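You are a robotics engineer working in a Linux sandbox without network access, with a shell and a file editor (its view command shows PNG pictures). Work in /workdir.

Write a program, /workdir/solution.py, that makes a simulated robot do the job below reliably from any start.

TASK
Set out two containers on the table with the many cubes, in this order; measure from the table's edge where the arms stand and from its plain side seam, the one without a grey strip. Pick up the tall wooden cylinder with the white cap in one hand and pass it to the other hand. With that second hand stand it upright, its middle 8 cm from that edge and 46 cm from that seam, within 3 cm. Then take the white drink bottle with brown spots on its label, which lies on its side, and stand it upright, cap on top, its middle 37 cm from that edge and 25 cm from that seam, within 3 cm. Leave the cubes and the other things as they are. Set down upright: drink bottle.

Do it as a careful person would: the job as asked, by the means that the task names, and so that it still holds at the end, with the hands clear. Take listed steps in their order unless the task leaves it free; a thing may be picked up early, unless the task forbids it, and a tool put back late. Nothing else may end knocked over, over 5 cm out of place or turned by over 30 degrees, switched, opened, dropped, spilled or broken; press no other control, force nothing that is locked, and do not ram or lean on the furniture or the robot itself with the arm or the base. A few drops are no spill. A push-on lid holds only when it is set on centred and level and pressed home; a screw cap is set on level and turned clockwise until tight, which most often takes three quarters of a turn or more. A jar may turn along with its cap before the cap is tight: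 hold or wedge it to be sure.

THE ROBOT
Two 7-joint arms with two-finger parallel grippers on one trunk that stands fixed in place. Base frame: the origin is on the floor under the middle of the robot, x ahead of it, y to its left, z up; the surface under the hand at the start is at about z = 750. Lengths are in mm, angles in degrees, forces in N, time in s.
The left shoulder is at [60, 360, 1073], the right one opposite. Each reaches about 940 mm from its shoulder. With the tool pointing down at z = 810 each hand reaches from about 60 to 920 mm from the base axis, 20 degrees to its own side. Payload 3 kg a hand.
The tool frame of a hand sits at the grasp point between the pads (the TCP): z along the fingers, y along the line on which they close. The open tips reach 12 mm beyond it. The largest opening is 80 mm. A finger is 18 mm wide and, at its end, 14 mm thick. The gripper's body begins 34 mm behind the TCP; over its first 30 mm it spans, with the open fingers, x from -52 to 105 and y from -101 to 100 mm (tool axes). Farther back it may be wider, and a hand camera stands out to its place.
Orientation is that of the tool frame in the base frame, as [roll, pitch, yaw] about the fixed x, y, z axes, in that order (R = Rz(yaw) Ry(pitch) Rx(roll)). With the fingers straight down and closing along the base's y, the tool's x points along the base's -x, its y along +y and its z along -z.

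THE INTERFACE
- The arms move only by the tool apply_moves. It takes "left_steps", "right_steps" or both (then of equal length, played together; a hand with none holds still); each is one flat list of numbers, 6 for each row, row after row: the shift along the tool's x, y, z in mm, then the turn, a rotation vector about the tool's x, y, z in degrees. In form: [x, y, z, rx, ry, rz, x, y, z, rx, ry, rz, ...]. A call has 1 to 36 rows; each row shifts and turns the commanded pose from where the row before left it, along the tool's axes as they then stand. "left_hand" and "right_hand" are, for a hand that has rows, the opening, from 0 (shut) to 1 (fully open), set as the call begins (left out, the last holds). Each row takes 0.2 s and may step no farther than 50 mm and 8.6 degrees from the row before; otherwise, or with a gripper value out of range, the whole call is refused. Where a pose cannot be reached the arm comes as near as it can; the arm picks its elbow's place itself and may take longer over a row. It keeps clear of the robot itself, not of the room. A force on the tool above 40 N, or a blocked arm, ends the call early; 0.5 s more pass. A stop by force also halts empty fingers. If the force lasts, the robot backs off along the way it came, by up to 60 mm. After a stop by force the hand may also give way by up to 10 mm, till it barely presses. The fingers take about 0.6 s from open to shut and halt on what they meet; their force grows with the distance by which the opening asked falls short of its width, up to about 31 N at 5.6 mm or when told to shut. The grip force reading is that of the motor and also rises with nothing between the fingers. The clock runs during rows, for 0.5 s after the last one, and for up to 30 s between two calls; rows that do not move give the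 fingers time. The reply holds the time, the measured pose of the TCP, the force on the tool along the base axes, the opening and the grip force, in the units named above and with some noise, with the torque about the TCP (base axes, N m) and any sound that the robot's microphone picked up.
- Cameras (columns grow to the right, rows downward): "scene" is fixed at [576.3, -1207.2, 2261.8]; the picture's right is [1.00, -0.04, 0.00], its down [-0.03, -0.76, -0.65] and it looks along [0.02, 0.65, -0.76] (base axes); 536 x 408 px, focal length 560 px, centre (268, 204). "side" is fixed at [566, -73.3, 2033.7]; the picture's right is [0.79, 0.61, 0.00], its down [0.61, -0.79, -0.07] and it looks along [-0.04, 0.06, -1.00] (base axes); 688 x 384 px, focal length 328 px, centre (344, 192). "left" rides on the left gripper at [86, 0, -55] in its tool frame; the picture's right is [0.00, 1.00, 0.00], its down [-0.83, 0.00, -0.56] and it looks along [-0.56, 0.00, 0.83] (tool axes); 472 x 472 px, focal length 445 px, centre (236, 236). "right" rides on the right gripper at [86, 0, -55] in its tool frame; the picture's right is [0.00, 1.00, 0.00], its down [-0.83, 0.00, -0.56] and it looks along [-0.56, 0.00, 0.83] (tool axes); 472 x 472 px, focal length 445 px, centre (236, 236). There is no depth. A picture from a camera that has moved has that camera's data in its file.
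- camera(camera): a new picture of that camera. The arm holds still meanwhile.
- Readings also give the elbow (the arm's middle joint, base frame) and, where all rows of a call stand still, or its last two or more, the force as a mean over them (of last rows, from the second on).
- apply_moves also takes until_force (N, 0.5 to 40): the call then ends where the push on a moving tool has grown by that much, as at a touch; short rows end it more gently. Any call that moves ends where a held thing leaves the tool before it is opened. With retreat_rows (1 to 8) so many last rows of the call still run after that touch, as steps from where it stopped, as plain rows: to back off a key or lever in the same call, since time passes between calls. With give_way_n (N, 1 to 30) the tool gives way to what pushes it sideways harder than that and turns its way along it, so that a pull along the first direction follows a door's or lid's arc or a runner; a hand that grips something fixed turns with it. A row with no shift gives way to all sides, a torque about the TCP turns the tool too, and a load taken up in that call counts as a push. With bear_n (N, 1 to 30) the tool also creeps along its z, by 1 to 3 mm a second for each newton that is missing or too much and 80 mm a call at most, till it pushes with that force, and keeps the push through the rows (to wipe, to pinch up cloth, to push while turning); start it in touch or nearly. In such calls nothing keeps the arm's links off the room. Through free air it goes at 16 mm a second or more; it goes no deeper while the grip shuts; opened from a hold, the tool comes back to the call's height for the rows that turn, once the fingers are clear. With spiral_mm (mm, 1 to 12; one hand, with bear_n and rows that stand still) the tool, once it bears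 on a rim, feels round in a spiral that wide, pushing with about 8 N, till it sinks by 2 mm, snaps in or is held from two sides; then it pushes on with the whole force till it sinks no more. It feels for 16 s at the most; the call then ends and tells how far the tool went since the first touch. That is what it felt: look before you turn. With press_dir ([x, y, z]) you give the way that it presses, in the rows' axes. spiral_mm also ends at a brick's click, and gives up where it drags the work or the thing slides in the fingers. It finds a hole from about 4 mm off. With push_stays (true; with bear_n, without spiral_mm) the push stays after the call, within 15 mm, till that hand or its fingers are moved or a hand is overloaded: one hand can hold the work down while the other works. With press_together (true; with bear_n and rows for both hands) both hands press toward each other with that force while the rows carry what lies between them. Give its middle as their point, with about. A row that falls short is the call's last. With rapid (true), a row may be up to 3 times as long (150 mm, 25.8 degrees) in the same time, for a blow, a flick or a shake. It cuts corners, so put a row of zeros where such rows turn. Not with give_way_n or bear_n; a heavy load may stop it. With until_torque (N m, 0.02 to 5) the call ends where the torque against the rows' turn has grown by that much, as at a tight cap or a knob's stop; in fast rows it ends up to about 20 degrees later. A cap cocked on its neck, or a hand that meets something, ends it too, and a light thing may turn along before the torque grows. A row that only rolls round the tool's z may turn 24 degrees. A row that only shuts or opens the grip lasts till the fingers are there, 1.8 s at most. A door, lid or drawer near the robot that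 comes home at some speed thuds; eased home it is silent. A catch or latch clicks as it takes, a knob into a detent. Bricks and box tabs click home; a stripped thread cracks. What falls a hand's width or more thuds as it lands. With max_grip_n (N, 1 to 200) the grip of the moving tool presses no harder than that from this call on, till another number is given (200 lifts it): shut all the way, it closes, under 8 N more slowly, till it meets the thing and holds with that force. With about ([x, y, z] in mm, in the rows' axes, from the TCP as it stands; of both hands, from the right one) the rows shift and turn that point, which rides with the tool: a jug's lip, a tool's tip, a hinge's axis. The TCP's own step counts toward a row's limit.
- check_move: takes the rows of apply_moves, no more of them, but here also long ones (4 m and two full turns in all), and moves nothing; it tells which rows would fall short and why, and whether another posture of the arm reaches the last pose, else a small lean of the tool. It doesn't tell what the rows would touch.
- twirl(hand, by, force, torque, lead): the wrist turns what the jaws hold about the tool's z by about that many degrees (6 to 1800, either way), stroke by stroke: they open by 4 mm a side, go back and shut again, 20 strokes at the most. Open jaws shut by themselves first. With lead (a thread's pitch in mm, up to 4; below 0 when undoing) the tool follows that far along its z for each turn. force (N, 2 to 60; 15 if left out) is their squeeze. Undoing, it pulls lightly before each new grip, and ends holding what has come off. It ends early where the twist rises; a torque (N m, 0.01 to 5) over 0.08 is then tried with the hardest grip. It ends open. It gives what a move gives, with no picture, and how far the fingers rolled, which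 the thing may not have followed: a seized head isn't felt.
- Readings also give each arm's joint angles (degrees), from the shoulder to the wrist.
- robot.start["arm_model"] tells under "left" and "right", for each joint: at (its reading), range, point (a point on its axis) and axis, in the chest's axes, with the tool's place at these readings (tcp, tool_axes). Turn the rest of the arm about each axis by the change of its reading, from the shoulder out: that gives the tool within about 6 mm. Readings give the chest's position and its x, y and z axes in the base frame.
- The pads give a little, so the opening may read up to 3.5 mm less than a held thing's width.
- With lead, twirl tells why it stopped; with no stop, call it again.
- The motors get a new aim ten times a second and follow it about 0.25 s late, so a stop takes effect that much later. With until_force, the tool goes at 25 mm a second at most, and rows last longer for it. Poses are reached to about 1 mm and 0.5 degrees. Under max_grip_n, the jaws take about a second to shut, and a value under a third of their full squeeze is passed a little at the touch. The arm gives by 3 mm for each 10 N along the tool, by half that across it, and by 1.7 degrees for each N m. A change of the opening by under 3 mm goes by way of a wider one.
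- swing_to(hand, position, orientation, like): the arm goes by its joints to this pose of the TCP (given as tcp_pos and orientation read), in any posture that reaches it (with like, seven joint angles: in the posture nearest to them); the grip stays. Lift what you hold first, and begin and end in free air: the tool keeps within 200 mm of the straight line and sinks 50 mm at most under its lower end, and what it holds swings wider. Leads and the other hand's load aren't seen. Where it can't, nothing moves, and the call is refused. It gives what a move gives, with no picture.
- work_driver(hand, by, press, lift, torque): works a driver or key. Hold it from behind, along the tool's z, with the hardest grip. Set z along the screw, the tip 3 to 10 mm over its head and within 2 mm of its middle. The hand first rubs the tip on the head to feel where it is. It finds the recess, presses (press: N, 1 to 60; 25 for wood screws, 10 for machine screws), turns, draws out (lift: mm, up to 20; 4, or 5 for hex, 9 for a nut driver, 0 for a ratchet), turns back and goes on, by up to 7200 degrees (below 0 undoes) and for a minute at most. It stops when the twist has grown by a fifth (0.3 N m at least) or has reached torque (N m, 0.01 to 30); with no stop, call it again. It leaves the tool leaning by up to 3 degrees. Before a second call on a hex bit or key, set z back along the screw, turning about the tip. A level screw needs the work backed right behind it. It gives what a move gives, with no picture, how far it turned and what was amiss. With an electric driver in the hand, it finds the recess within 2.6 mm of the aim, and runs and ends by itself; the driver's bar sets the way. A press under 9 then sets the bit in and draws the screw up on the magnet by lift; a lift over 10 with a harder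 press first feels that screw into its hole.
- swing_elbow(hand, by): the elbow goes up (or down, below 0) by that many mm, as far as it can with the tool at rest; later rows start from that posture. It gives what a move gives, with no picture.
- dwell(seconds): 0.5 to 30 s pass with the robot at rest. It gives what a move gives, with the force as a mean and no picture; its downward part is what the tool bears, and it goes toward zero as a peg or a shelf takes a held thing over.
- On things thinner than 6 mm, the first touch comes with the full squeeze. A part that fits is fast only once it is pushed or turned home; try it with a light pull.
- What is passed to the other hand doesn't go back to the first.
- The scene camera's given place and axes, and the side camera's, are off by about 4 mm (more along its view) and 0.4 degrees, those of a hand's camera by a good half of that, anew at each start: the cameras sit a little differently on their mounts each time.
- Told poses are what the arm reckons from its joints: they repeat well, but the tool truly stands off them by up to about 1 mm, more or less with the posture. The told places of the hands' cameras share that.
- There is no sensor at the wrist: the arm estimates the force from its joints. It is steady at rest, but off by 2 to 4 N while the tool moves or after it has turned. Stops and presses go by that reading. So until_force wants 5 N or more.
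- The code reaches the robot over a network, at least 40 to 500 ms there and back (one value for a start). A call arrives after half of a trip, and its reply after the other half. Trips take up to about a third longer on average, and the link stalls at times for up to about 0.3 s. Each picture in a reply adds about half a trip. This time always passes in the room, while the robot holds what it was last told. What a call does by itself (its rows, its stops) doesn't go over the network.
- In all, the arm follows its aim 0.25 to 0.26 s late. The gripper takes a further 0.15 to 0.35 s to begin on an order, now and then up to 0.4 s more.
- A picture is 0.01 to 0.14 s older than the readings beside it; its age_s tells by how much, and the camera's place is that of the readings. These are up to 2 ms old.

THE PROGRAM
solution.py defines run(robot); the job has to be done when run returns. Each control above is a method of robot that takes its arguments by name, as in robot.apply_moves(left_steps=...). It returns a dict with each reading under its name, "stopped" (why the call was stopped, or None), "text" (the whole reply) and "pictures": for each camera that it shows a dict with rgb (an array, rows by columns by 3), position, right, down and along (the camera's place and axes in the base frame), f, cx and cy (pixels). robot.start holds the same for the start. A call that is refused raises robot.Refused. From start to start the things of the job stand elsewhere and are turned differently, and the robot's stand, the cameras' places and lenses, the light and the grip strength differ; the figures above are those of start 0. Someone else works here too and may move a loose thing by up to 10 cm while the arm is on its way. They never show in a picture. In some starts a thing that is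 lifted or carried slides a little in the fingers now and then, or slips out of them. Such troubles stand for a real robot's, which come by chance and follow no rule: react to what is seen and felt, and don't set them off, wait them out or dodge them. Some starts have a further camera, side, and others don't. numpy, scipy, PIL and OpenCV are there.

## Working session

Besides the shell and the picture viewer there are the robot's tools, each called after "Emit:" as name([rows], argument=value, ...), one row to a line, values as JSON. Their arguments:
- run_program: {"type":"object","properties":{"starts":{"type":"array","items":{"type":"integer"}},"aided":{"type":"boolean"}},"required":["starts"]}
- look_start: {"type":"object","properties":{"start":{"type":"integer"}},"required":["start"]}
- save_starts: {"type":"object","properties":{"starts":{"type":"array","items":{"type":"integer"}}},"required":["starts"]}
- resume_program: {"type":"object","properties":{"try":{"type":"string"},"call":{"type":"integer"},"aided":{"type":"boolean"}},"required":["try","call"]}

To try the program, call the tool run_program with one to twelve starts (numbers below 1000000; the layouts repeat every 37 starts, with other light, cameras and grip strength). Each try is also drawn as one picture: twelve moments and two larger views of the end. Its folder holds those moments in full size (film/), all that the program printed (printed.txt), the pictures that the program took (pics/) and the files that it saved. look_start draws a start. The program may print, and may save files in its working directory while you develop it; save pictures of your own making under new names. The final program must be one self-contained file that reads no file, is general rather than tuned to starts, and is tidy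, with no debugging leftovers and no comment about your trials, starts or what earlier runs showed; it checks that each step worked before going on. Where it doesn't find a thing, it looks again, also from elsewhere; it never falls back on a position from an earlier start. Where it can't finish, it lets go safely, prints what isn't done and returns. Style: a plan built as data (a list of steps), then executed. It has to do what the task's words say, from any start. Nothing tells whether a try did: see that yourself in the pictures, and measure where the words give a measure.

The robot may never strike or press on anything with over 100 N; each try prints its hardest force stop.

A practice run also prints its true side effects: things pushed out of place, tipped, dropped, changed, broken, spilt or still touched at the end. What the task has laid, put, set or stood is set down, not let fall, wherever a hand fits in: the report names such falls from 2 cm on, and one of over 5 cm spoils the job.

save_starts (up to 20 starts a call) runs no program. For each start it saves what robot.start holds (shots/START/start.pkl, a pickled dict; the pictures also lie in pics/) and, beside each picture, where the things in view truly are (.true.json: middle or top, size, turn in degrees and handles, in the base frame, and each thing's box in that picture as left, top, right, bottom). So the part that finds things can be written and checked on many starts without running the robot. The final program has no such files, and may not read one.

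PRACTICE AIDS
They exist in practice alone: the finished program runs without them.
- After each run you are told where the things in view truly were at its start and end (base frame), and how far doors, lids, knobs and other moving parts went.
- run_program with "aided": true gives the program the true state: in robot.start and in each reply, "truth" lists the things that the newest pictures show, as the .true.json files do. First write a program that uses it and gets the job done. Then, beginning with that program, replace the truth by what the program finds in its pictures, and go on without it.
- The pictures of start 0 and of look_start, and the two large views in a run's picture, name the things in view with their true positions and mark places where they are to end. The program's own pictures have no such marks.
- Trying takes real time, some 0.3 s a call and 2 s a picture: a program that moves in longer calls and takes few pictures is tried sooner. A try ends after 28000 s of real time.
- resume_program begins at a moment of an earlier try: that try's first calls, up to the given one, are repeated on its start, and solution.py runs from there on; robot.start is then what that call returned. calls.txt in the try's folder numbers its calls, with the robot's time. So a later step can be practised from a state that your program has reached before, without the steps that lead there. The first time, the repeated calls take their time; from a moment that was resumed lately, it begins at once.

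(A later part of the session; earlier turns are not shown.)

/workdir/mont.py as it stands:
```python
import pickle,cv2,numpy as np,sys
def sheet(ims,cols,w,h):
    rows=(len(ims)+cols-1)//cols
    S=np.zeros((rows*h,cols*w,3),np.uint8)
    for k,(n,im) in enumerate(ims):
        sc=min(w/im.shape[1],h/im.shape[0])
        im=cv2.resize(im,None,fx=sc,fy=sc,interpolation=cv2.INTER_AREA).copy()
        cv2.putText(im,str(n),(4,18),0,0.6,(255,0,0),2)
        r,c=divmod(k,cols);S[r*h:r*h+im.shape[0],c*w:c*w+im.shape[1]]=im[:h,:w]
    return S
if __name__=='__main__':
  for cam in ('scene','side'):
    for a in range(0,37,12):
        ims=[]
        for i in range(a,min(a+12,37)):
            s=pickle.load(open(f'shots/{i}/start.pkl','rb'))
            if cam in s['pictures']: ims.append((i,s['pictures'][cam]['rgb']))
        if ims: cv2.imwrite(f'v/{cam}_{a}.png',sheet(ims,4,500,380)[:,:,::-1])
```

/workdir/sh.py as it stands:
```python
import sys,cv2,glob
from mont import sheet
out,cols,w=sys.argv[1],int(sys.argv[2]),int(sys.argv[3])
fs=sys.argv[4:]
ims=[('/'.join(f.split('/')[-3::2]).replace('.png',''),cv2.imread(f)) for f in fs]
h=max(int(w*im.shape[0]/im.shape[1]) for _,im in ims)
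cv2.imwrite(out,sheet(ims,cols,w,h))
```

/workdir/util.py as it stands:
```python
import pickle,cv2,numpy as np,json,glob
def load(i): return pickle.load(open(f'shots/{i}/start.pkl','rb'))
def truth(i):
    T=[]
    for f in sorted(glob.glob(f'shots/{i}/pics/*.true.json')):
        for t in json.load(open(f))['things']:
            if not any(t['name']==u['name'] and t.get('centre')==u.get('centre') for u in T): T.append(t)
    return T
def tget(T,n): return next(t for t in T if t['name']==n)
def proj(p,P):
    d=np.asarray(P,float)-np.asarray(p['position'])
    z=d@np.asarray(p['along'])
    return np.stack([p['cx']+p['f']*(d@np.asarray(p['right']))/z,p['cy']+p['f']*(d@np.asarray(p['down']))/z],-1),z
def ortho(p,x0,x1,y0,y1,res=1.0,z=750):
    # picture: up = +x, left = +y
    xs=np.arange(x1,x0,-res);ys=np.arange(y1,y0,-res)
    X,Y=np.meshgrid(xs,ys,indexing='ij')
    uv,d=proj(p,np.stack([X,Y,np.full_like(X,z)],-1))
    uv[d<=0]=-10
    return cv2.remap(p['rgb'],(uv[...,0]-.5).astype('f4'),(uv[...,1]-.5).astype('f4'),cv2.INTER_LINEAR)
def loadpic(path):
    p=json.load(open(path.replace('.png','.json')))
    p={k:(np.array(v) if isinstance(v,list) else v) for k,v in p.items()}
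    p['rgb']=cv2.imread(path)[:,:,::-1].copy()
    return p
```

View /workdir/v/sv1.png

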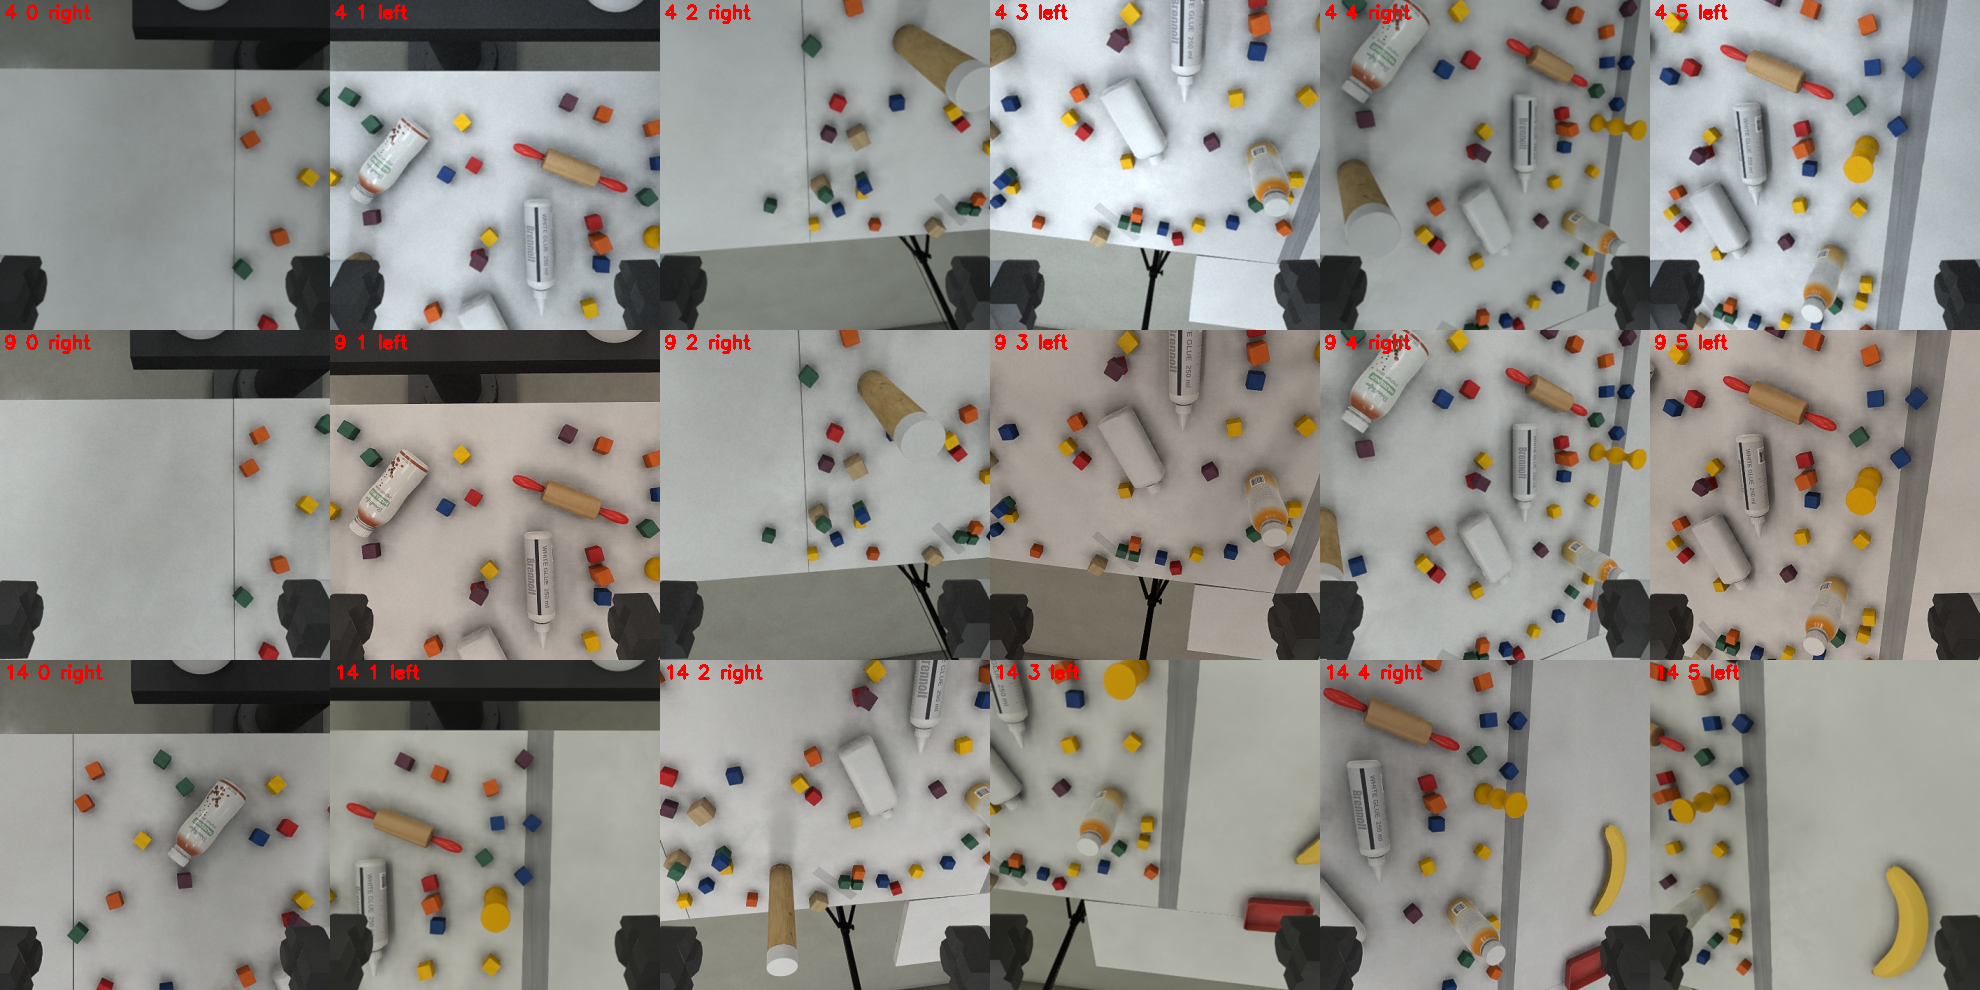

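View /workdir/start0/pics/000_scene.png

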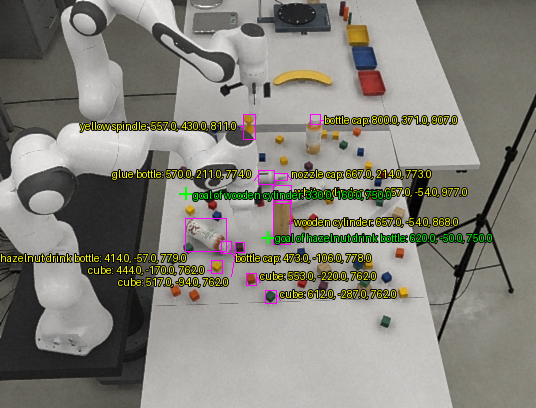

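```bash
cd /workdir; cat > t5.py <<'E'
import pickle,cv2,numpy as np
from util import *
from mont import sheet
np.set_printoptions(precision=2,suppress=True,linewidth=200)
def white(rgb):
    f=cv2.blur(rgb.astype('f4'),(5,5)).reshape(-1,3)
    sat=(f.max(1)-f.min(1))/(f.max(1)+1)
    lum=f.mean(1); ok=(sat<0.25)&(lum>np.percentile(lum,50))
    return np.median(f[ok],0)
ims=[]
for s in (4,8,9,10,14,21,24,33):
    st,out=pickle.load(open(f'runs/009_start{s}/survey.pkl','rb'))
    T=truth(s);c=np.array(tget(T,'wooden cylinder')['centre'])
    for k,(cam,p,r) in enumerate(out[:6]):
        w=white(p['rgb']);f=cv2.GaussianBlur(p['rgb'].astype('f4'),(0,0),1)
        to=np.array(p['position'])-c;to[2]=0;to/=np.linalg.norm(to);sd=np.cross([0,0,1],to)
        P=np.array([[c[0],c[1],750+h]+26*(np.cos(a)*to+np.sin(a)*sd) for h in range(10,205,5) for a in np.linspace(-.8,.8,9)])
        uv,z=proj(p,P);ok=(uv>0).all(1)&(uv[:,0]<471)&(uv[:,1]<350)
        line=f'{s} {k} {cam} white {w} {np.log(w[[0,2]]/w[1])}'
        if ok.sum()>40:
            v=f[uv[ok,1].astype(int),uv[ok,0].astype(int)]/w
            a=np.log(v[:,0]/v[:,1]);b=np.log(v[:,1]/v[:,2])
            line+=f' wood a {np.percentile(a,[5,50,95])} b {np.percentile(b,[5,50,95])} lum {np.percentile(v[:,1],[5,50,95])}'
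        print(line)
E
python t5.py
```

```text
4 0 right white [147.   152.6  151.64] [-0.04 -0.01]
4 1 left white [189.6  197.52 202.24] [-0.04  0.02]
4 2 right white [166.24 172.4  171.16] [-0.04 -0.01] wood a [0.17 0.18 0.2 ] b [0.34 0.39 0.42] lum [0.43 0.55 0.61]
4 3 left white [210.2  219.24 224.68] [-0.04  0.02] wood a [0.13 0.18 0.2 ] b [0.22 0.39 0.44] lum [0.37 0.46 0.5 ]
4 4 right white [149.52 154.72 153.16] [-0.03 -0.01] wood a [0.15 0.18 0.2 ] b [0.33 0.38 0.42] lum [0.42 0.51 0.62]
4 5 left white [190.   197.72 202.28] [-0.04  0.02]
8 0 right white [162.44 162.16 159.88] [ 0.   -0.01]
8 1 left white [181.08 170.24 158.76] [ 0.06 -0.07]
8 2 right white [171.28 171.   168.44] [ 0.   -0.02] wood a [0.17 0.19 0.21] b [0.36 0.41 0.45] lum [0.4  0.51 0.57]
8 3 left white [177.68 167.72 156.68] [ 0.06 -0.07] wood a [0.18 0.21 0.24] b [0.4  0.43 0.48] lum [0.37 0.47 0.5 ]
8 4 right white [147.24 146.92 144.8 ] [ 0.   -0.01] wood a [0.17 0.19 0.22] b [0.36 0.41 0.46] lum [0.39 0.48 0.54]
8 5 left white [177.36 167.64 156.76] [ 0.06 -0.07]
9 0 right white [167.96 171.08 168.4 ] [-0.02 -0.02]
9 1 left white [179.68 170.12 161.52] [ 0.05 -0.05]
9 2 right white [171.12 174.12 171.24] [-0.02 -0.02] wood a [0.17 0.19 0.21] b [0.36 0.4  0.45] lum [0.5  0.61 0.67]
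9 3 left white [160.28 152.   144.2 ] [ 0.05 -0.05]
9 4 right white [170.44 173.36 170.52] [-0.02 -0.02] wood a [0.18 0.2  0.22] b [0.36 0.39 0.45] lum [0.48 0.57 0.61]
9 5 left white [173.16 164.36 156.  ] [ 0.05 -0.05]
10 0 right white [170.64 167.2  165.12] [ 0.02 -0.01]
10 1 left white [187.8  180.36 174.88] [ 0.04 -0.03]
10 2 right white [162.32 158.8  156.64] [ 0.02 -0.01] wood a [0.17 0.2  0.22] b [0.34 0.43 0.46] lum [0.36 0.5  0.57]
10 3 left white [185.04 177.48 171.84] [ 0.04 -0.03] wood a [0.18 0.2  0.23] b [0.39 0.43 0.47] lum [0.39 0.51 0.57]
10 4 right white [165.92 162.16 159.68] [ 0.02 -0.02]
10 5 left white [174.88 167.68 162.44] [ 0.04 -0.03]
14 0 right white [163.84 163.16 159.96] [ 0.   -0.02]
14 1 left white [166.56 167.48 157.6 ] [-0.01 -0.06]
14 2 right white [181.56 180.76 177.76] [ 0.   -0.02] wood a [0.13 0.19 0.2 ] b [0.29 0.42 0.45] lum [0.41 0.56 0.65]
14 3 left white [168.6  169.64 159.92] [-0.01 -0.06]
14 4 right white [160.4  160.04 157.56] [ 0.   -0.02]
14 5 left white [170.76 171.96 162.12] [-0.01 -0.06]
21 0 right white [158.08 148.72 141.12] [ 0.06 -0.05]
21 1 left white [177.32 174.   169.56] [ 0.02 -0.03]
21 2 right white [177.64 167.6  159.28] [ 0.06 -0.05]
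21 3 left white [186.64 183.96 179.16] [ 0.01 -0.03] wood a [0.17 0.2  0.22] b [0.32 0.4  0.44] lum [0.4  0.48 0.52]
21 4 right white [140.52 131.96 125.28] [ 0.06 -0.05] wood a [0.18 0.2  0.22] b [0.37 0.42 0.46] lum [0.46 0.6  0.66]
21 5 left white [174.56 171.4  167.16] [ 0.02 -0.03] wood a [0.18 0.21 0.23] b [0.39 0.43 0.47] lum [0.36 0.47 0.5 ]
24 0 right white [219.   218.56 213.8 ] [ 0.   -0.02]
24 1 left white [177.8  182.64 180.24] [-0.03 -0.01]
24 2 right white [210.52 210.12 205.32] [ 0.   -0.02] wood a [0.17 0.19 0.21] b [0.38 0.41 0.43] lum [0.41 0.54 0.6 ]
24 3 left white [196.  201.8 199.2] [-0.03 -0.01] wood a [0.16 0.2  0.22] b [0.32 0.42 0.46] lum [0.39 0.5  0.57]
24 4 right white [170.76 170.12 165.76] [ 0.   -0.03]
24 5 left white [190.56 196.04 193.44] [-0.03 -0.01]
33 0 right white [168.   168.12 162.8 ] [-0.   -0.03]
33 1 left white [194.2  193.48 187.56] [ 0.   -0.03]
33 2 right white [165.08 165.44 160.32] [-0.   -0.03] wood a [0.17 0.19 0.21] b [0.37 0.42 0.46] lum [0.36 0.51 0.61]
33 3 left white [202.88 202.68 196.8 ] [ 0.   -0.03] wood a [0.17 0.19 0.22] b [0.35 0.41 0.46] lum [0.4  0.45 0.49]
33 4 right white [160.   159.84 154.84] [ 0.   -0.03] wood a [0.16 0.18 0.2 ] b [0.35 0.4  0.45] lum [0.42 0.5  0.56]
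33 5 left white [192.8  192.28 186.76] [ 0.   -0.03] wood a [0.17 0.2  0.21] b [0.4  0.43 0.46] lum [0.35 0.42 0.48]
```

```bash
cd /workdir; ls runs/008_start7/pics runs/007_start6/pics; cat runs/008_start7/log.txt | head -60
```

```text
runs/007_start6/pics:
000_left.json
000_left.png
000_right.json
000_right.png
000_scene.json
000_scene.png
000_side.json
000_side.png
007_right.json
007_right.png
014_right.json
014_right.png
017_right.json
017_right.png
021_left.json
021_left.png
027_right.json
027_right.png
031_left.json
031_left.png
038_left.json
038_left.png
043_side.json
043_side.png
048_right.json
048_right.png
055_right.json
055_right.png
060_right.json
060_right.png
067_right.json
067_right.png
070_right.json
070_right.png
071_scene.json
071_scene.png

runs/008_start7/pics:
000_left.json
000_left.png
000_right.json
000_right.png
000_scene.json
000_scene.png
000_side.json
000_side.png
007_right.json
007_right.png
013_right.json
013_right.png
017_right.json
017_right.png
021_left.json
021_left.png
027_right.json
027_right.png
031_left.json
031_left.png
038_left.json
038_left.png
043_side.json
043_side.png
048_right.json
048_right.png
055_right.json
055_right.png
060_right.json
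060_right.png
067_right.json
067_right.png
070_right.json
070_right.png
071_scene.json
071_scene.png
go left 1.4 [671, 156, 1200] w 80.0 w[890, -102, 868]y115t0 h[414, -107, 779]y-129t90  []
go right 3.1 [492, -292, 1201] w 80.0 w[890, -102, 868]y115t0 h[414, -107, 779]y-129t90  []
go left 5.5 [399, 330, 1200] w 80.0 w[890, -102, 868]y115t0 h[414, -107, 779]y-129t90  []
route right 1
swing right 8.2 [681, -173, 1097] w 80.0 w[890, -102, 868]y115t0 h[414, -107, 779]y-129t90  []
swing right 10.1 [853, -205, 940] w 80.0 w[890, -102, 868]y115t0 h[414, -107, 779]y-129t90  []
   TRUTH wooden cylinder [890.0, -102.0, 868.0] 115.0 0
go right 12.6 [891, -103, 940] w 80.0 w[890, -102, 868]y115t0 h[414, -107, 779]y-129t90  []
grip right 14.4 [890, -102, 940] w 50.9 w[890, -102, 868]y115t0 h[414, -107, 779]y-129t90  []
go right 16.2 [890, -102, 1010] w 50.9 w[890, -102, 938]y115t0 h[414, -107, 779]y-129t90  []
grip right 17.5 [890, -102, 1010] w 50.9 w[890, -102, 938]y115t0 h[414, -107, 779]y-129t90  []
   TRUTH wooden cylinder [890.0, -102.0, 938.0] 115.0 0
route right 1
swing right 19.9 [697, -6, 1048] w 50.9 w[697, -4, 976]y130t1 h[414, -107, 779]y-129t90  []
swing right 22.0 [470, -20, 1030] w 50.9 w[469, -20, 958]y135t0 h[414, -107, 779]y-129t90  []
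   TRUTH wooden cylinder [469.0, -20.0, 958.0] 135.0 0
route left 1
swing left 24.3 [414, 163, 1081] w 80.0 w[470, -20, 958]y135t0 h[414, -107, 779]y-129t90  []
swing left 26.3 [470, 90, 978] w 80.0 w[470, -20, 958]y135t0 h[414, -107, 779]y-129t90  []
   TRUTH wooden cylinder [470.0, -20.0, 958.0] 135.0 0
go left 28.8 [471, -20, 978] w 80.0 w[469, -20, 958]y135t0 h[414, -107, 779]y-129t90  []
grip left 30.6 [470, -20, 978] w 50.9 w[470, -20, 958]y135t0 h[414, -107, 779]y-129t90  []
 right 30.6 [470, -20, 1030] w 50.9 w[470, -20, 958]y135t0 h[414, -107, 779]y-129t90  []
grip right 31.9 [470, -20, 1030] w 79.9 w[470, -20, 957]y135t0 h[414, -107, 779]y-129t90  []
 left 31.9 [470, -20, 978] w 50.9 w[470, -20, 957]y135t0 h[414, -107, 779]y-129t90  []
go right 33.8 [469, -130, 1030] w 79.9 w[470, -20, 958]y135t0 h[414, -107, 779]y-129t90  []
   TRUTH wooden cylinder [470.0, -20.0, 958.0] 135.0 0
go right 36.1 [400, -330, 1150] w 79.9 w[470, -20, 957]y135t0 h[414, -107, 779]y-129t90  []
route left 1
swing left 38.0 [330, 110, 968] w 50.9 w[330, 110, 948]y115t0 h[414, -107, 779]y-129t90  []
   TRUTH wooden cylinder [330.0, 110.0, 947.0] 114.0 0
go left 39.8 [330, 110, 912] w 50.9 w[330, 110, 891]y114t0 h[414, -107, 779]y-129t90  []
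go left 42.4 [330, 110, 889] w 50.9 w[330, 110, 868]y115t0 h[414, -107, 779]y-129t90 stopped in row 10 (left hand): the force on the tool changed []
grip left 43.7 [329, 110, 889] w 50.9 w[330, 110, 868]y115t0 h[414, -107, 779]y-129t90  []
grip left 44.9 [329, 110, 889] w 79.9 w[329, 110, 868]y115t0 h[414, -107, 779]y-129t90  []
go left 46.8 [354, 175, 888] w 79.9 w[329, 110, 868]y115t0 h[414, -107, 779]y-129t90  []
   TRUTH wooden cylinder [329.0, 110.0, 868.0] 115.0 0
go left 49.0 [353, 176, 1018] w 79.9 w[329, 110, 868]y115t0 h[414, -107, 779]y-129t90  []
route left 1
swing left 50.7 [355, 258, 1073] w 79.9 w[329, 110, 868]y115t0 h[414, -107, 779]y-129t90  []
swing left 52.4 [380, 380, 1200] w 79.9 w[329, 110, 868]y115t0 h[414, -107, 779]y-129t90  []
   TRUTH hazelnut drink bottle [414.0, -107.0, 779.0] -129.0 90
route right 1
swing right 54.9 [406, -268, 1027] w 79.9 w[329, 110, 868]y115t0 h[414, -107, 779]y-129t90  []
swing right 57.0 [414, -214, 948] w 79.9 w[329, 110, 868]y115t0 h[414, -107, 779]y-129t90  []
swing right 59.3 [420, -112, 912] w 79.9 w[329, 110, 868]y115t0 h[414, -107, 779]y-129t90  []
   TRUTH hazelnut drink bottle [414.0, -107.0, 779.0] -129.0 90
go right 62.0 [420, -112, 782] w 79.9 w[329, 110, 868]y115t0 h[414, -107, 779]y-129t90  []
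grip right 63.7 [420, -113, 782] w 56.2 w[329, 110, 868]y115t0 h[414, -107, 779]y-129t90  []
go right 66.6 [420, -112, 933] w 56.2 w[329, 110, 868]y115t0 h[413, -107, 929]y-129t90  []
grip right 67.8 [420, -112, 932] w 56.2 w[329, 110, 868]y115t0 h[413, -107, 929]y-129t90  []
   TRUTH hazelnut drink bottle [413.0, -107.0, 929.0] -129.0 90
route right 1
swing right 70.6 [456, -86, 919] w 56.2 w[329, 110, 868]y115t0 h[458, -77, 918]y-176t100  []
swing right 72.9 [525, -74, 922] w 56.2 w[329, 110, 868]y115t0 h[530, -70, 918]y-30t63  []
swing right 75.0 [619, -103, 929] w 56.2 w[329, 110, 868]y115t0 h[620, -99, 922]y-65t0  []
   TRUTH hazelnut drink bottle [620.0, -99.0, 922.0] -65.0 0
go right 76.9 [619, -103, 864] w 56.2 w[329, 110, 868]y115t0 h[621, -99, 857]y-65t1  []
go right 79.9 [619, -102, 838] w 56.2 w[329, 110, 868]y115t0 h[620, -98, 831]y-65t0 stopped in row 12 (right hand): the force on the tool change []
grip right 81.1 [619, -103, 838] w 56.2 w[329, 110, 868]y115t0 h[620, -99, 831]y-65t0  []
```

```bash
cd /workdir; python sh.py v/c1.png 4 472 runs/008_start7/pics/{007_right,021_left,027_right,038_left,048_right,055_right,067_right}.png runs/007_start6/pics/055_right.png; grep -i -n "bottle\|left the" runs/007_start6/printed.txt | head -20
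```

```text
42:   TRUTH hazelnut drink bottle [414.0, -57.0, 779.0] -129.0 90
47:   TRUTH hazelnut drink bottle [414.0, -57.0, 779.0] -129.0 90
50:go right 66.6 [419.5, -62.0, 874.7] [-179.8, 12.1, -39.0] q [4.6, 9.4, 32.1, 141.7, 12.3, 33.8, -114.9] F [-0.6, -4.6, 3.8] [0.55, -0.02, -0.17] w 0.0 27.1 stopped in row 9 (right hand): the held thing left the tool; the commanded pose is now the measured one []
52:   TRUTH hazelnut drink bottle [415.0, -34.0, 779.0] -133.0 90
57:   TRUTH hazelnut drink bottle [415.0, -34.0, 779.0] -133.0 90
63:   TRUTH hazelnut drink bottle [415.0, -34.0, 779.0] -133.0 90
```

View /workdir/v/c1.png

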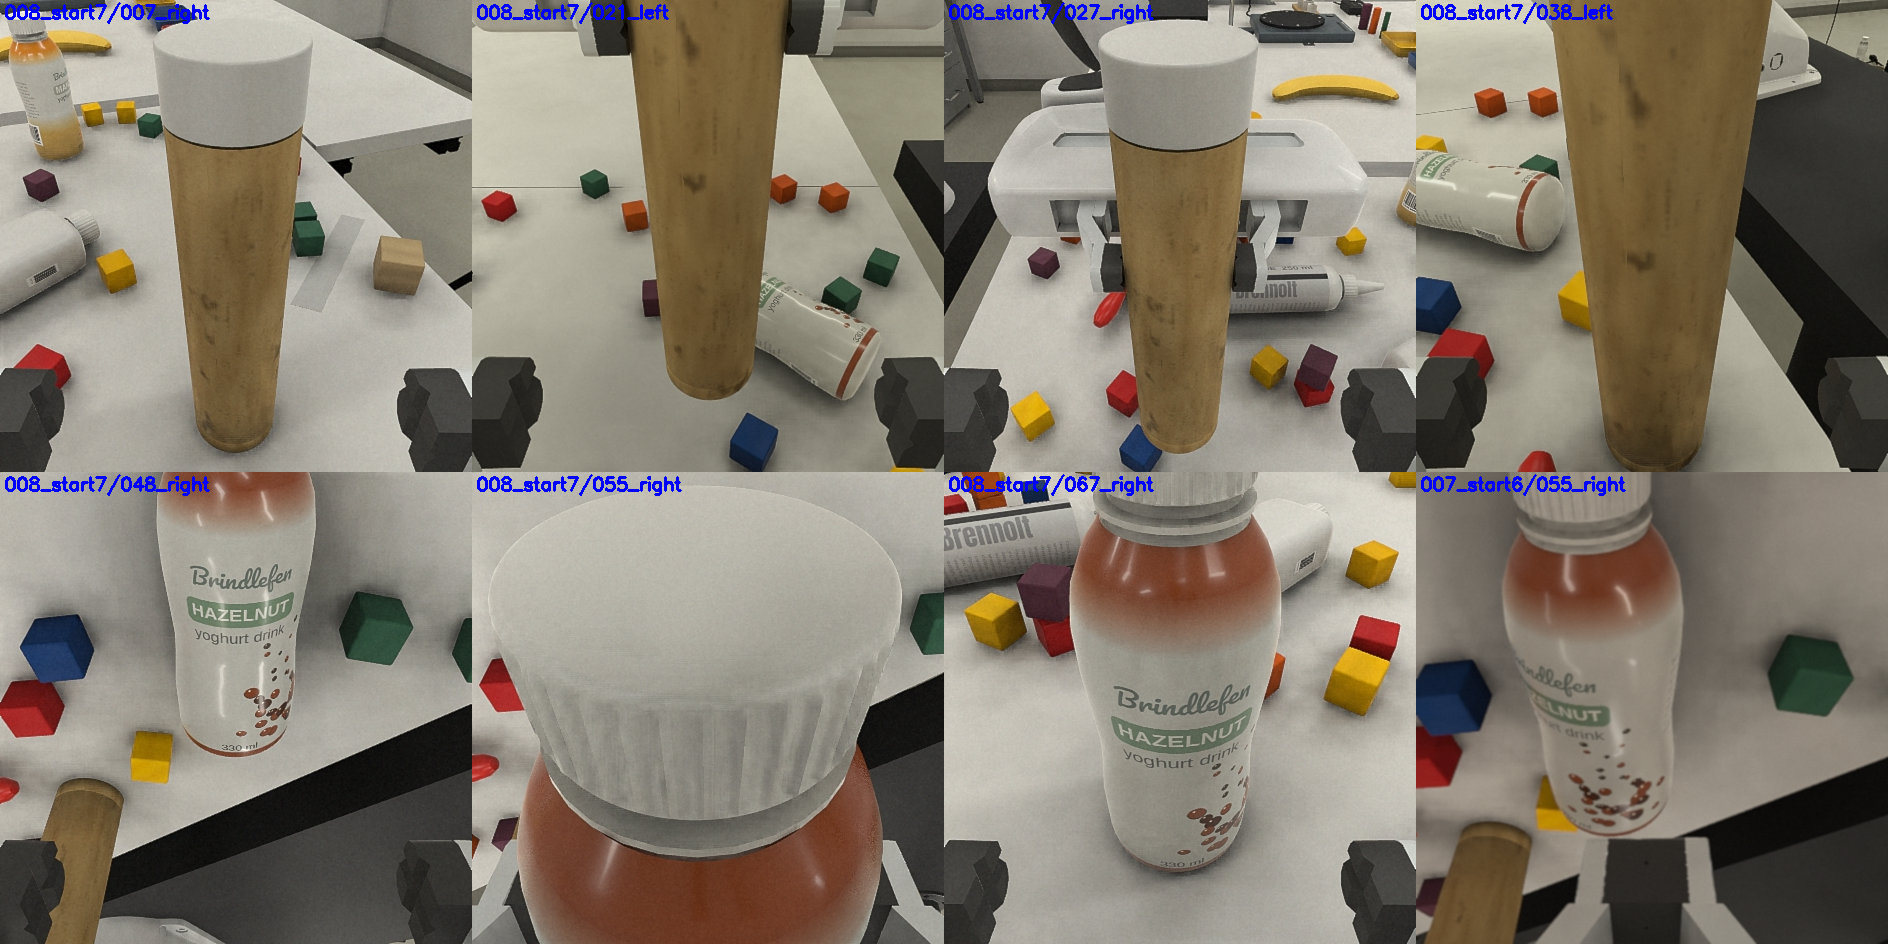

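```bash
cd /workdir; cat > t6.py <<'E'
import pickle,cv2,numpy as np
from util import *
np.set_printoptions(precision=2,suppress=True,linewidth=200)
def white(rgb):
    f=cv2.blur(rgb.astype('f4'),(5,5)).reshape(-1,3)
    sat=(f.max(1)-f.min(1))/(f.max(1)+1)
    lum=f.mean(1); ok=(sat<0.25)&(lum>np.percentile(lum,50))
    return np.median(f[ok],0)
prof=np.array([(-81,26),(-77,29),(-72,29.5),(-50,29.5),(-17,27.3),(15,29.5),(35,29.5),(42,27.5),(52,23),(61,17.5),(63,19),(68,18.5),(85,18.5)])
S=np.arange(-88,90,2.)
rows=[];H=np.zeros((300,300));strips=[]
for s in (4,8,9,10,14,21,24,33):
    st,out=pickle.load(open(f'runs/009_start{s}/survey.pkl','rb'))
    T=truth(s);t=tget(T,'hazelnut drink bottle');c=np.array(t['centre']);y=np.radians(t['yaw']+90);ax=np.array([np.cos(y),np.sin(y),0])
    for k,(cam,p,r) in enumerate(out[:6]):
        w=white(p['rgb']);f=cv2.GaussianBlur(p['rgb'].astype('f4'),(0,0),.7)/w+0.01
        a=np.log(f[...,0]/f[...,1]);b=np.log(f[...,1]/f[...,2])
        H+=np.histogram2d(b.ravel(),a.ravel(),bins=300,range=[[-1,2],[-1,2]])[0]
        to=np.array(p['position'])-c;to-=ax*(to@ax);to/=np.linalg.norm(to);sd=np.cross(ax,to)
        P=np.array([[c+ax*h+np.interp(h,*prof.T)*(np.cos(q)*to+np.sin(q)*sd) for q in np.linspace(-.9,.9,9)] for h in S])
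        uv,z=proj(p,P)
        if (uv>0).all() and (uv[...,0]<471).all() and (uv[...,1]<350).all():
            g=lambda m:cv2.remap(m.astype('f4'),(uv[...,0]-.5).astype('f4'),(uv[...,1]-.5).astype('f4'),1)
            rows.append(np.stack([np.median(g(a),1),np.median(g(b),1),np.median(g(f[...,1]),1)],1))
R=np.array(rows);print(len(R))
for i,h in enumerate(S):
    if h<-66 or h>30: print(h,R[:,i,0],np.median(R[:,i,1]).round(2),np.median(R[:,i,2]).round(2))
im=np.log1p(H);im=(im/np.percentile(im,99.7)*255).clip(0,255).astype('u1');im=cv2.resize(im,None,fx=3,fy=3,interpolation=0);im=cv2.applyColorMap(im,2)
for v in np.arange(-1,2,.25):
    x=int((v+1)*300);cv2.line(im,(x,0),(x,899),(200,200,200),1);cv2.line(im,(0,x),(899,x),(200,200,200),1);cv2.putText(im,f'{v}',(x+2,12),0,.4,(255,255,255));cv2.putText(im,f'{v}',(2,x-2),0,.4,(255,255,255))
cv2.imwrite('v/hist.png',im)
E
python t6.py
```

```text
6
-88.0 [-0.01 -0.    0.    0.    0.   -0.  ] 0.0 0.83
-86.0 [-0.01 -0.01  0.    0.   -0.   -0.  ] 0.01 0.79
-84.0 [-0. -0.  0.  0.  0.  0.] 0.01 0.8
-82.0 [ 0.   -0.    0.01  0.01  0.    0.  ] 0.01 0.8
-80.0 [ 0.   -0.    0.01  0.01  0.    0.02] 0.02 0.79
-78.0 [0.01 0.   0.01 0.   0.01 0.15] 0.02 0.88
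-76.0 [0.05 0.01 0.07 0.   0.08 0.45] 0.03 0.89
-74.0 [0.2  0.01 0.3  0.01 0.27 0.39] 0.09 0.66
-72.0 [0.38 0.05 0.44 0.08 0.34 0.08] 0.09 0.65
-70.0 [0.17 0.3  0.15 0.34 0.13 0.  ] 0.07 0.8
-68.0 [ 0.03  0.53  0.01  0.44  0.02 -0.  ] 0.02 1.02
32.0 [-0.   -0.01 -0.   -0.01 -0.01 -0.  ] 0.01 1.06
34.0 [-0.   -0.01 -0.   -0.   -0.   -0.  ] 0.01 1.07
36.0 [-0.   -0.01 -0.    0.   -0.    0.01] 0.02 1.08
38.0 [-0.   -0.01 -0.   -0.   -0.    0.03] 0.02 1.07
40.0 [ 0.01 -0.01  0.02 -0.    0.01  0.08] 0.02 1.06
42.0 [ 0.04 -0.    0.06  0.    0.04  0.13] 0.03 1.0
44.0 [0.07 0.   0.11 0.02 0.08 0.2 ] 0.05 0.95
46.0 [0.13 0.02 0.19 0.05 0.14 0.3 ] 0.08 0.86
48.0 [0.2  0.06 0.27 0.11 0.22 0.41] 0.12 0.76
50.0 [0.29 0.1  0.37 0.19 0.31 0.52] 0.17 0.66
52.0 [0.39 0.18 0.49 0.28 0.41 0.57] 0.23 0.56
54.0 [0.49 0.26 0.55 0.38 0.5  0.56] 0.27 0.48
56.0 [0.53 0.36 0.57 0.5  0.56 0.47] 0.28 0.44
58.0 [0.51 0.46 0.52 0.57 0.56 0.19] 0.29 0.42
60.0 [0.42 0.56 0.33 0.58 0.45 0.04] 0.23 0.45
62.0 [0.17 0.59 0.08 0.57 0.19 0.01] 0.07 0.67
64.0 [0.02 0.56 0.02 0.48 0.04 0.  ] 0.02 0.79
66.0 [ 0.01  0.23  0.01  0.15  0.01 -0.  ] 0.02 0.81
68.0 [-0.    0.03  0.01  0.02  0.01 -0.  ] 0.02 0.8
70.0 [-0.    0.    0.    0.01  0.   -0.  ] 0.01 0.86
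72.0 [-0.   -0.   -0.    0.01  0.    0.  ] 0.01 0.97
74.0 [-0.  0.  0.  0.  0. -0.] 0.01 1.02
76.0 [-0. -0. -0. -0.  0. -0.] 0.01 1.03
78.0 [-0. -0. -0.  0. -0. -0.] 0.01 1.06
80.0 [-0. -0.  0. -0.  0. -0.] 0.01 1.06
82.0 [ 0. -0. -0. -0.  0. -0.] 0.01 1.07
84.0 [ 0. -0. -0. -0. -0. -0.] 0.01 1.03
86.0 [-0. -0.  0.  0. -0. -0.] 0.0 0.98
88.0 [-0. -0.  0.  0. -0.  0.] 0.0 0.95
```

View /workdir/v/hist.png

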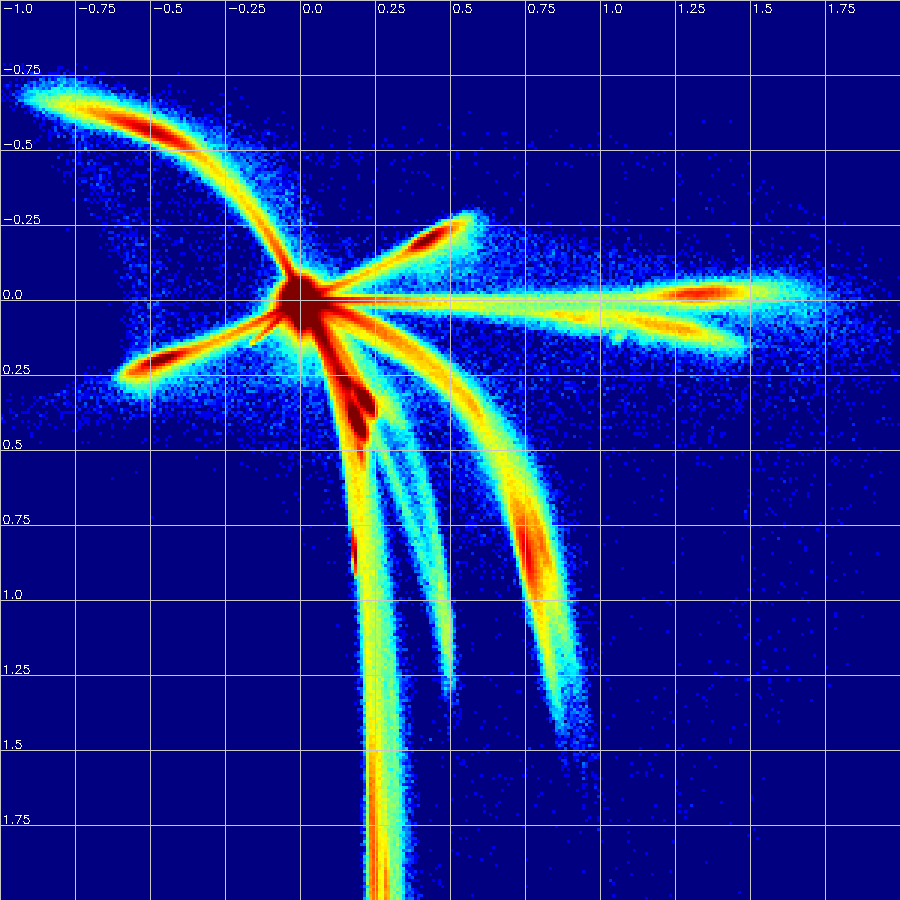

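```bash
cd /workdir; cat runs/009_start4/log.txt | grep "^\['" | head -1; python - <<'E'
import pickle
st,out=pickle.load(open('runs/009_start4/survey.pkl','rb'))
p=out[0][1];print({k:v for k,v in p.items() if k!='rgb'})
print(out[0][2]['text'])
import glob,numpy as np
for i in range(37):
    s=pickle.load(open(f'shots/{i}/start.pkl','rb'))
    print(i,s['left_tcp_pos'],s['right_tcp_pos'],[round(s['pictures'][c]['f']) for c in ('left','right')],end=' | ' if i%2==0 else '\n')
E
```

```text
['stopped', 'text', 'taken', 'pictures']
{'position': array([ 420. , -430.2, 1328.8]), 'right': array([-2.4e-03,  1.0e+00,  2.0e-04]), 'down': array([1.    , 0.0024, 0.0037]), 'along': array([ 3.7e-03,  2.0e-04, -1.0e+00]), 'f': 444.6, 'cx': 236.0, 'cy': 236.0, 'age_s': 0.049}
clock: 6.0
left_tcp_pos: [460.3, 131.1, 1236.4]
left_orientation: [179.8, -33.5, 180.0]
left_ft_force: [1.9, 0.6, 0.4]
left_wrist_torque: [-0.18, 0.55, 0.13]
left_grip_width: 80.0
left_grip_force: 0.0
left_joint angles: [11.6, 3.4, 11.9, 88.7, 13.6, 118.5, 26.9]
left_elbow: [154.1, 322.8, 1383.9]
right_tcp_pos: [460.9, -429.9, 1236.1]
right_orientation: [-180.0, -34.0, -179.8]
right_ft_force: [-1.2, -0.6, -0.3]
right_wrist_torque: [-0.25, 0.11, -0.12]
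right_grip_width: 80.0
right_grip_force: 0.0
right_joint angles: [-1.3, -4.1, -5.7, 97.0, -5.0, 120.7, -8.3]
right_elbow: [119.0, -369.9, 1394.1]
left joints allow a turn about the tool's z of: [230.0, -90.0]
chest position: [0.1, 0.1, 1072.9]
chest axes: [[1.0, 0.0, -0.0001], [0.0, 1.0, 0.0], [0.0001, 0.0, 1.0]]
0 [580.1, 245.9, 1080.6] [541.0, -182.1, 1051.2] [445, 445] | 1 [480.0, 70.0, 1042.8] [495.2, -381.9, 1003.3] [445, 445]
2 [545.3, 269.3, 1039.1] [530.0, -213.9, 1028.9] [445, 445] | 3 [503.2, 231.6, 1078.6] [498.5, -226.3, 1073.0] [445, 445]
4 [621.7, 256.9, 1027.5] [597.5, -340.1, 1054.5] [445, 445] | 5 [561.6, 187.4, 1022.9] [511.2, -277.3, 1080.8] [445, 445]
6 [601.7, 281.5, 1037.2] [511.9, -244.0, 1010.0] [445, 445] | 7 [670.2, 156.6, 1058.8] [493.0, -291.2, 1002.8] [445, 445]
8 [596.1, 142.1, 1066.3] [573.8, -345.1, 1100.8] [445, 445] | 9 [478.5, 215.0, 1017.7] [574.8, -221.7, 1086.3] [445, 445]
10 [511.6, 241.4, 1040.9] [606.6, -135.2, 1062.8] [445, 445] | 11 [522.0, 135.6, 1020.0] [548.9, -290.4, 1099.8] [445, 445]
12 [558.0, 134.5, 1080.7] [516.5, -253.7, 1035.2] [445, 445] | 13 [464.7, 230.3, 1093.9] [568.8, -273.5, 1104.9] [445, 445]
14 [540.6, 12.3, 1105.8] [343.5, -436.1, 1071.5] [445, 445] | 15 [592.8, 239.7, 1086.3] [526.9, -323.5, 1036.6] [445, 445]
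16 [602.2, 2.9, 1031.5] [472.5, -426.7, 1033.6] [445, 445] | 17 [529.9, 180.0, 1046.6] [501.5, -254.9, 1016.5] [445, 445]
18 [460.1, 236.3, 1015.4] [567.9, -144.4, 1041.2] [445, 445] | 19 [556.6, 177.8, 1040.3] [505.5, -331.6, 1090.6] [445, 445]
20 [573.1, 233.3, 1022.9] [586.2, -309.8, 1008.4] [445, 445] | 21 [458.4, 276.2, 1050.0] [559.6, -143.3, 1009.3] [445, 445]
22 [588.2, 280.8, 1074.6] [520.1, -254.6, 1099.2] [445, 445] | 23 [504.0, 182.4, 1097.1] [566.8, -398.3, 1085.8] [445, 445]
24 [591.5, 235.9, 1093.8] [609.2, -278.0, 1094.2] [445, 445] | 25 [576.6, 226.1, 1053.2] [566.4, -217.3, 1099.0] [445, 445]
26 [562.8, 276.5, 1060.1] [638.4, -229.0, 1079.7] [445, 445] | 27 [643.0, 205.1, 1063.9] [587.6, -354.5, 1097.6] [445, 445]
28 [576.1, 139.0, 1049.1] [591.8, -288.0, 1067.4] [445, 445] | 29 [560.7, 251.0, 1044.8] [597.5, -356.0, 1078.0] [445, 445]
30 [525.5, 185.8, 1084.2] [567.1, -246.6, 1028.0] [445, 445] | 31 [577.7, 285.5, 1006.5] [570.7, -220.9, 1068.6] [445, 445]
32 [575.3, 294.2, 1073.7] [490.9, -188.4, 1013.1] [445, 445] | 33 [523.7, 248.7, 1022.3] [513.8, -158.5, 1012.3] [445, 445]
34 [584.5, 273.6, 1065.1] [519.8, -242.7, 1057.7] [445, 445] | 35 [589.3, 205.4, 1104.6] [509.5, -367.9, 1009.7] [445, 445]
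36 [626.9, 196.2, 1059.5] [534.9, -390.5, 1103.8] [445, 445] | 
```

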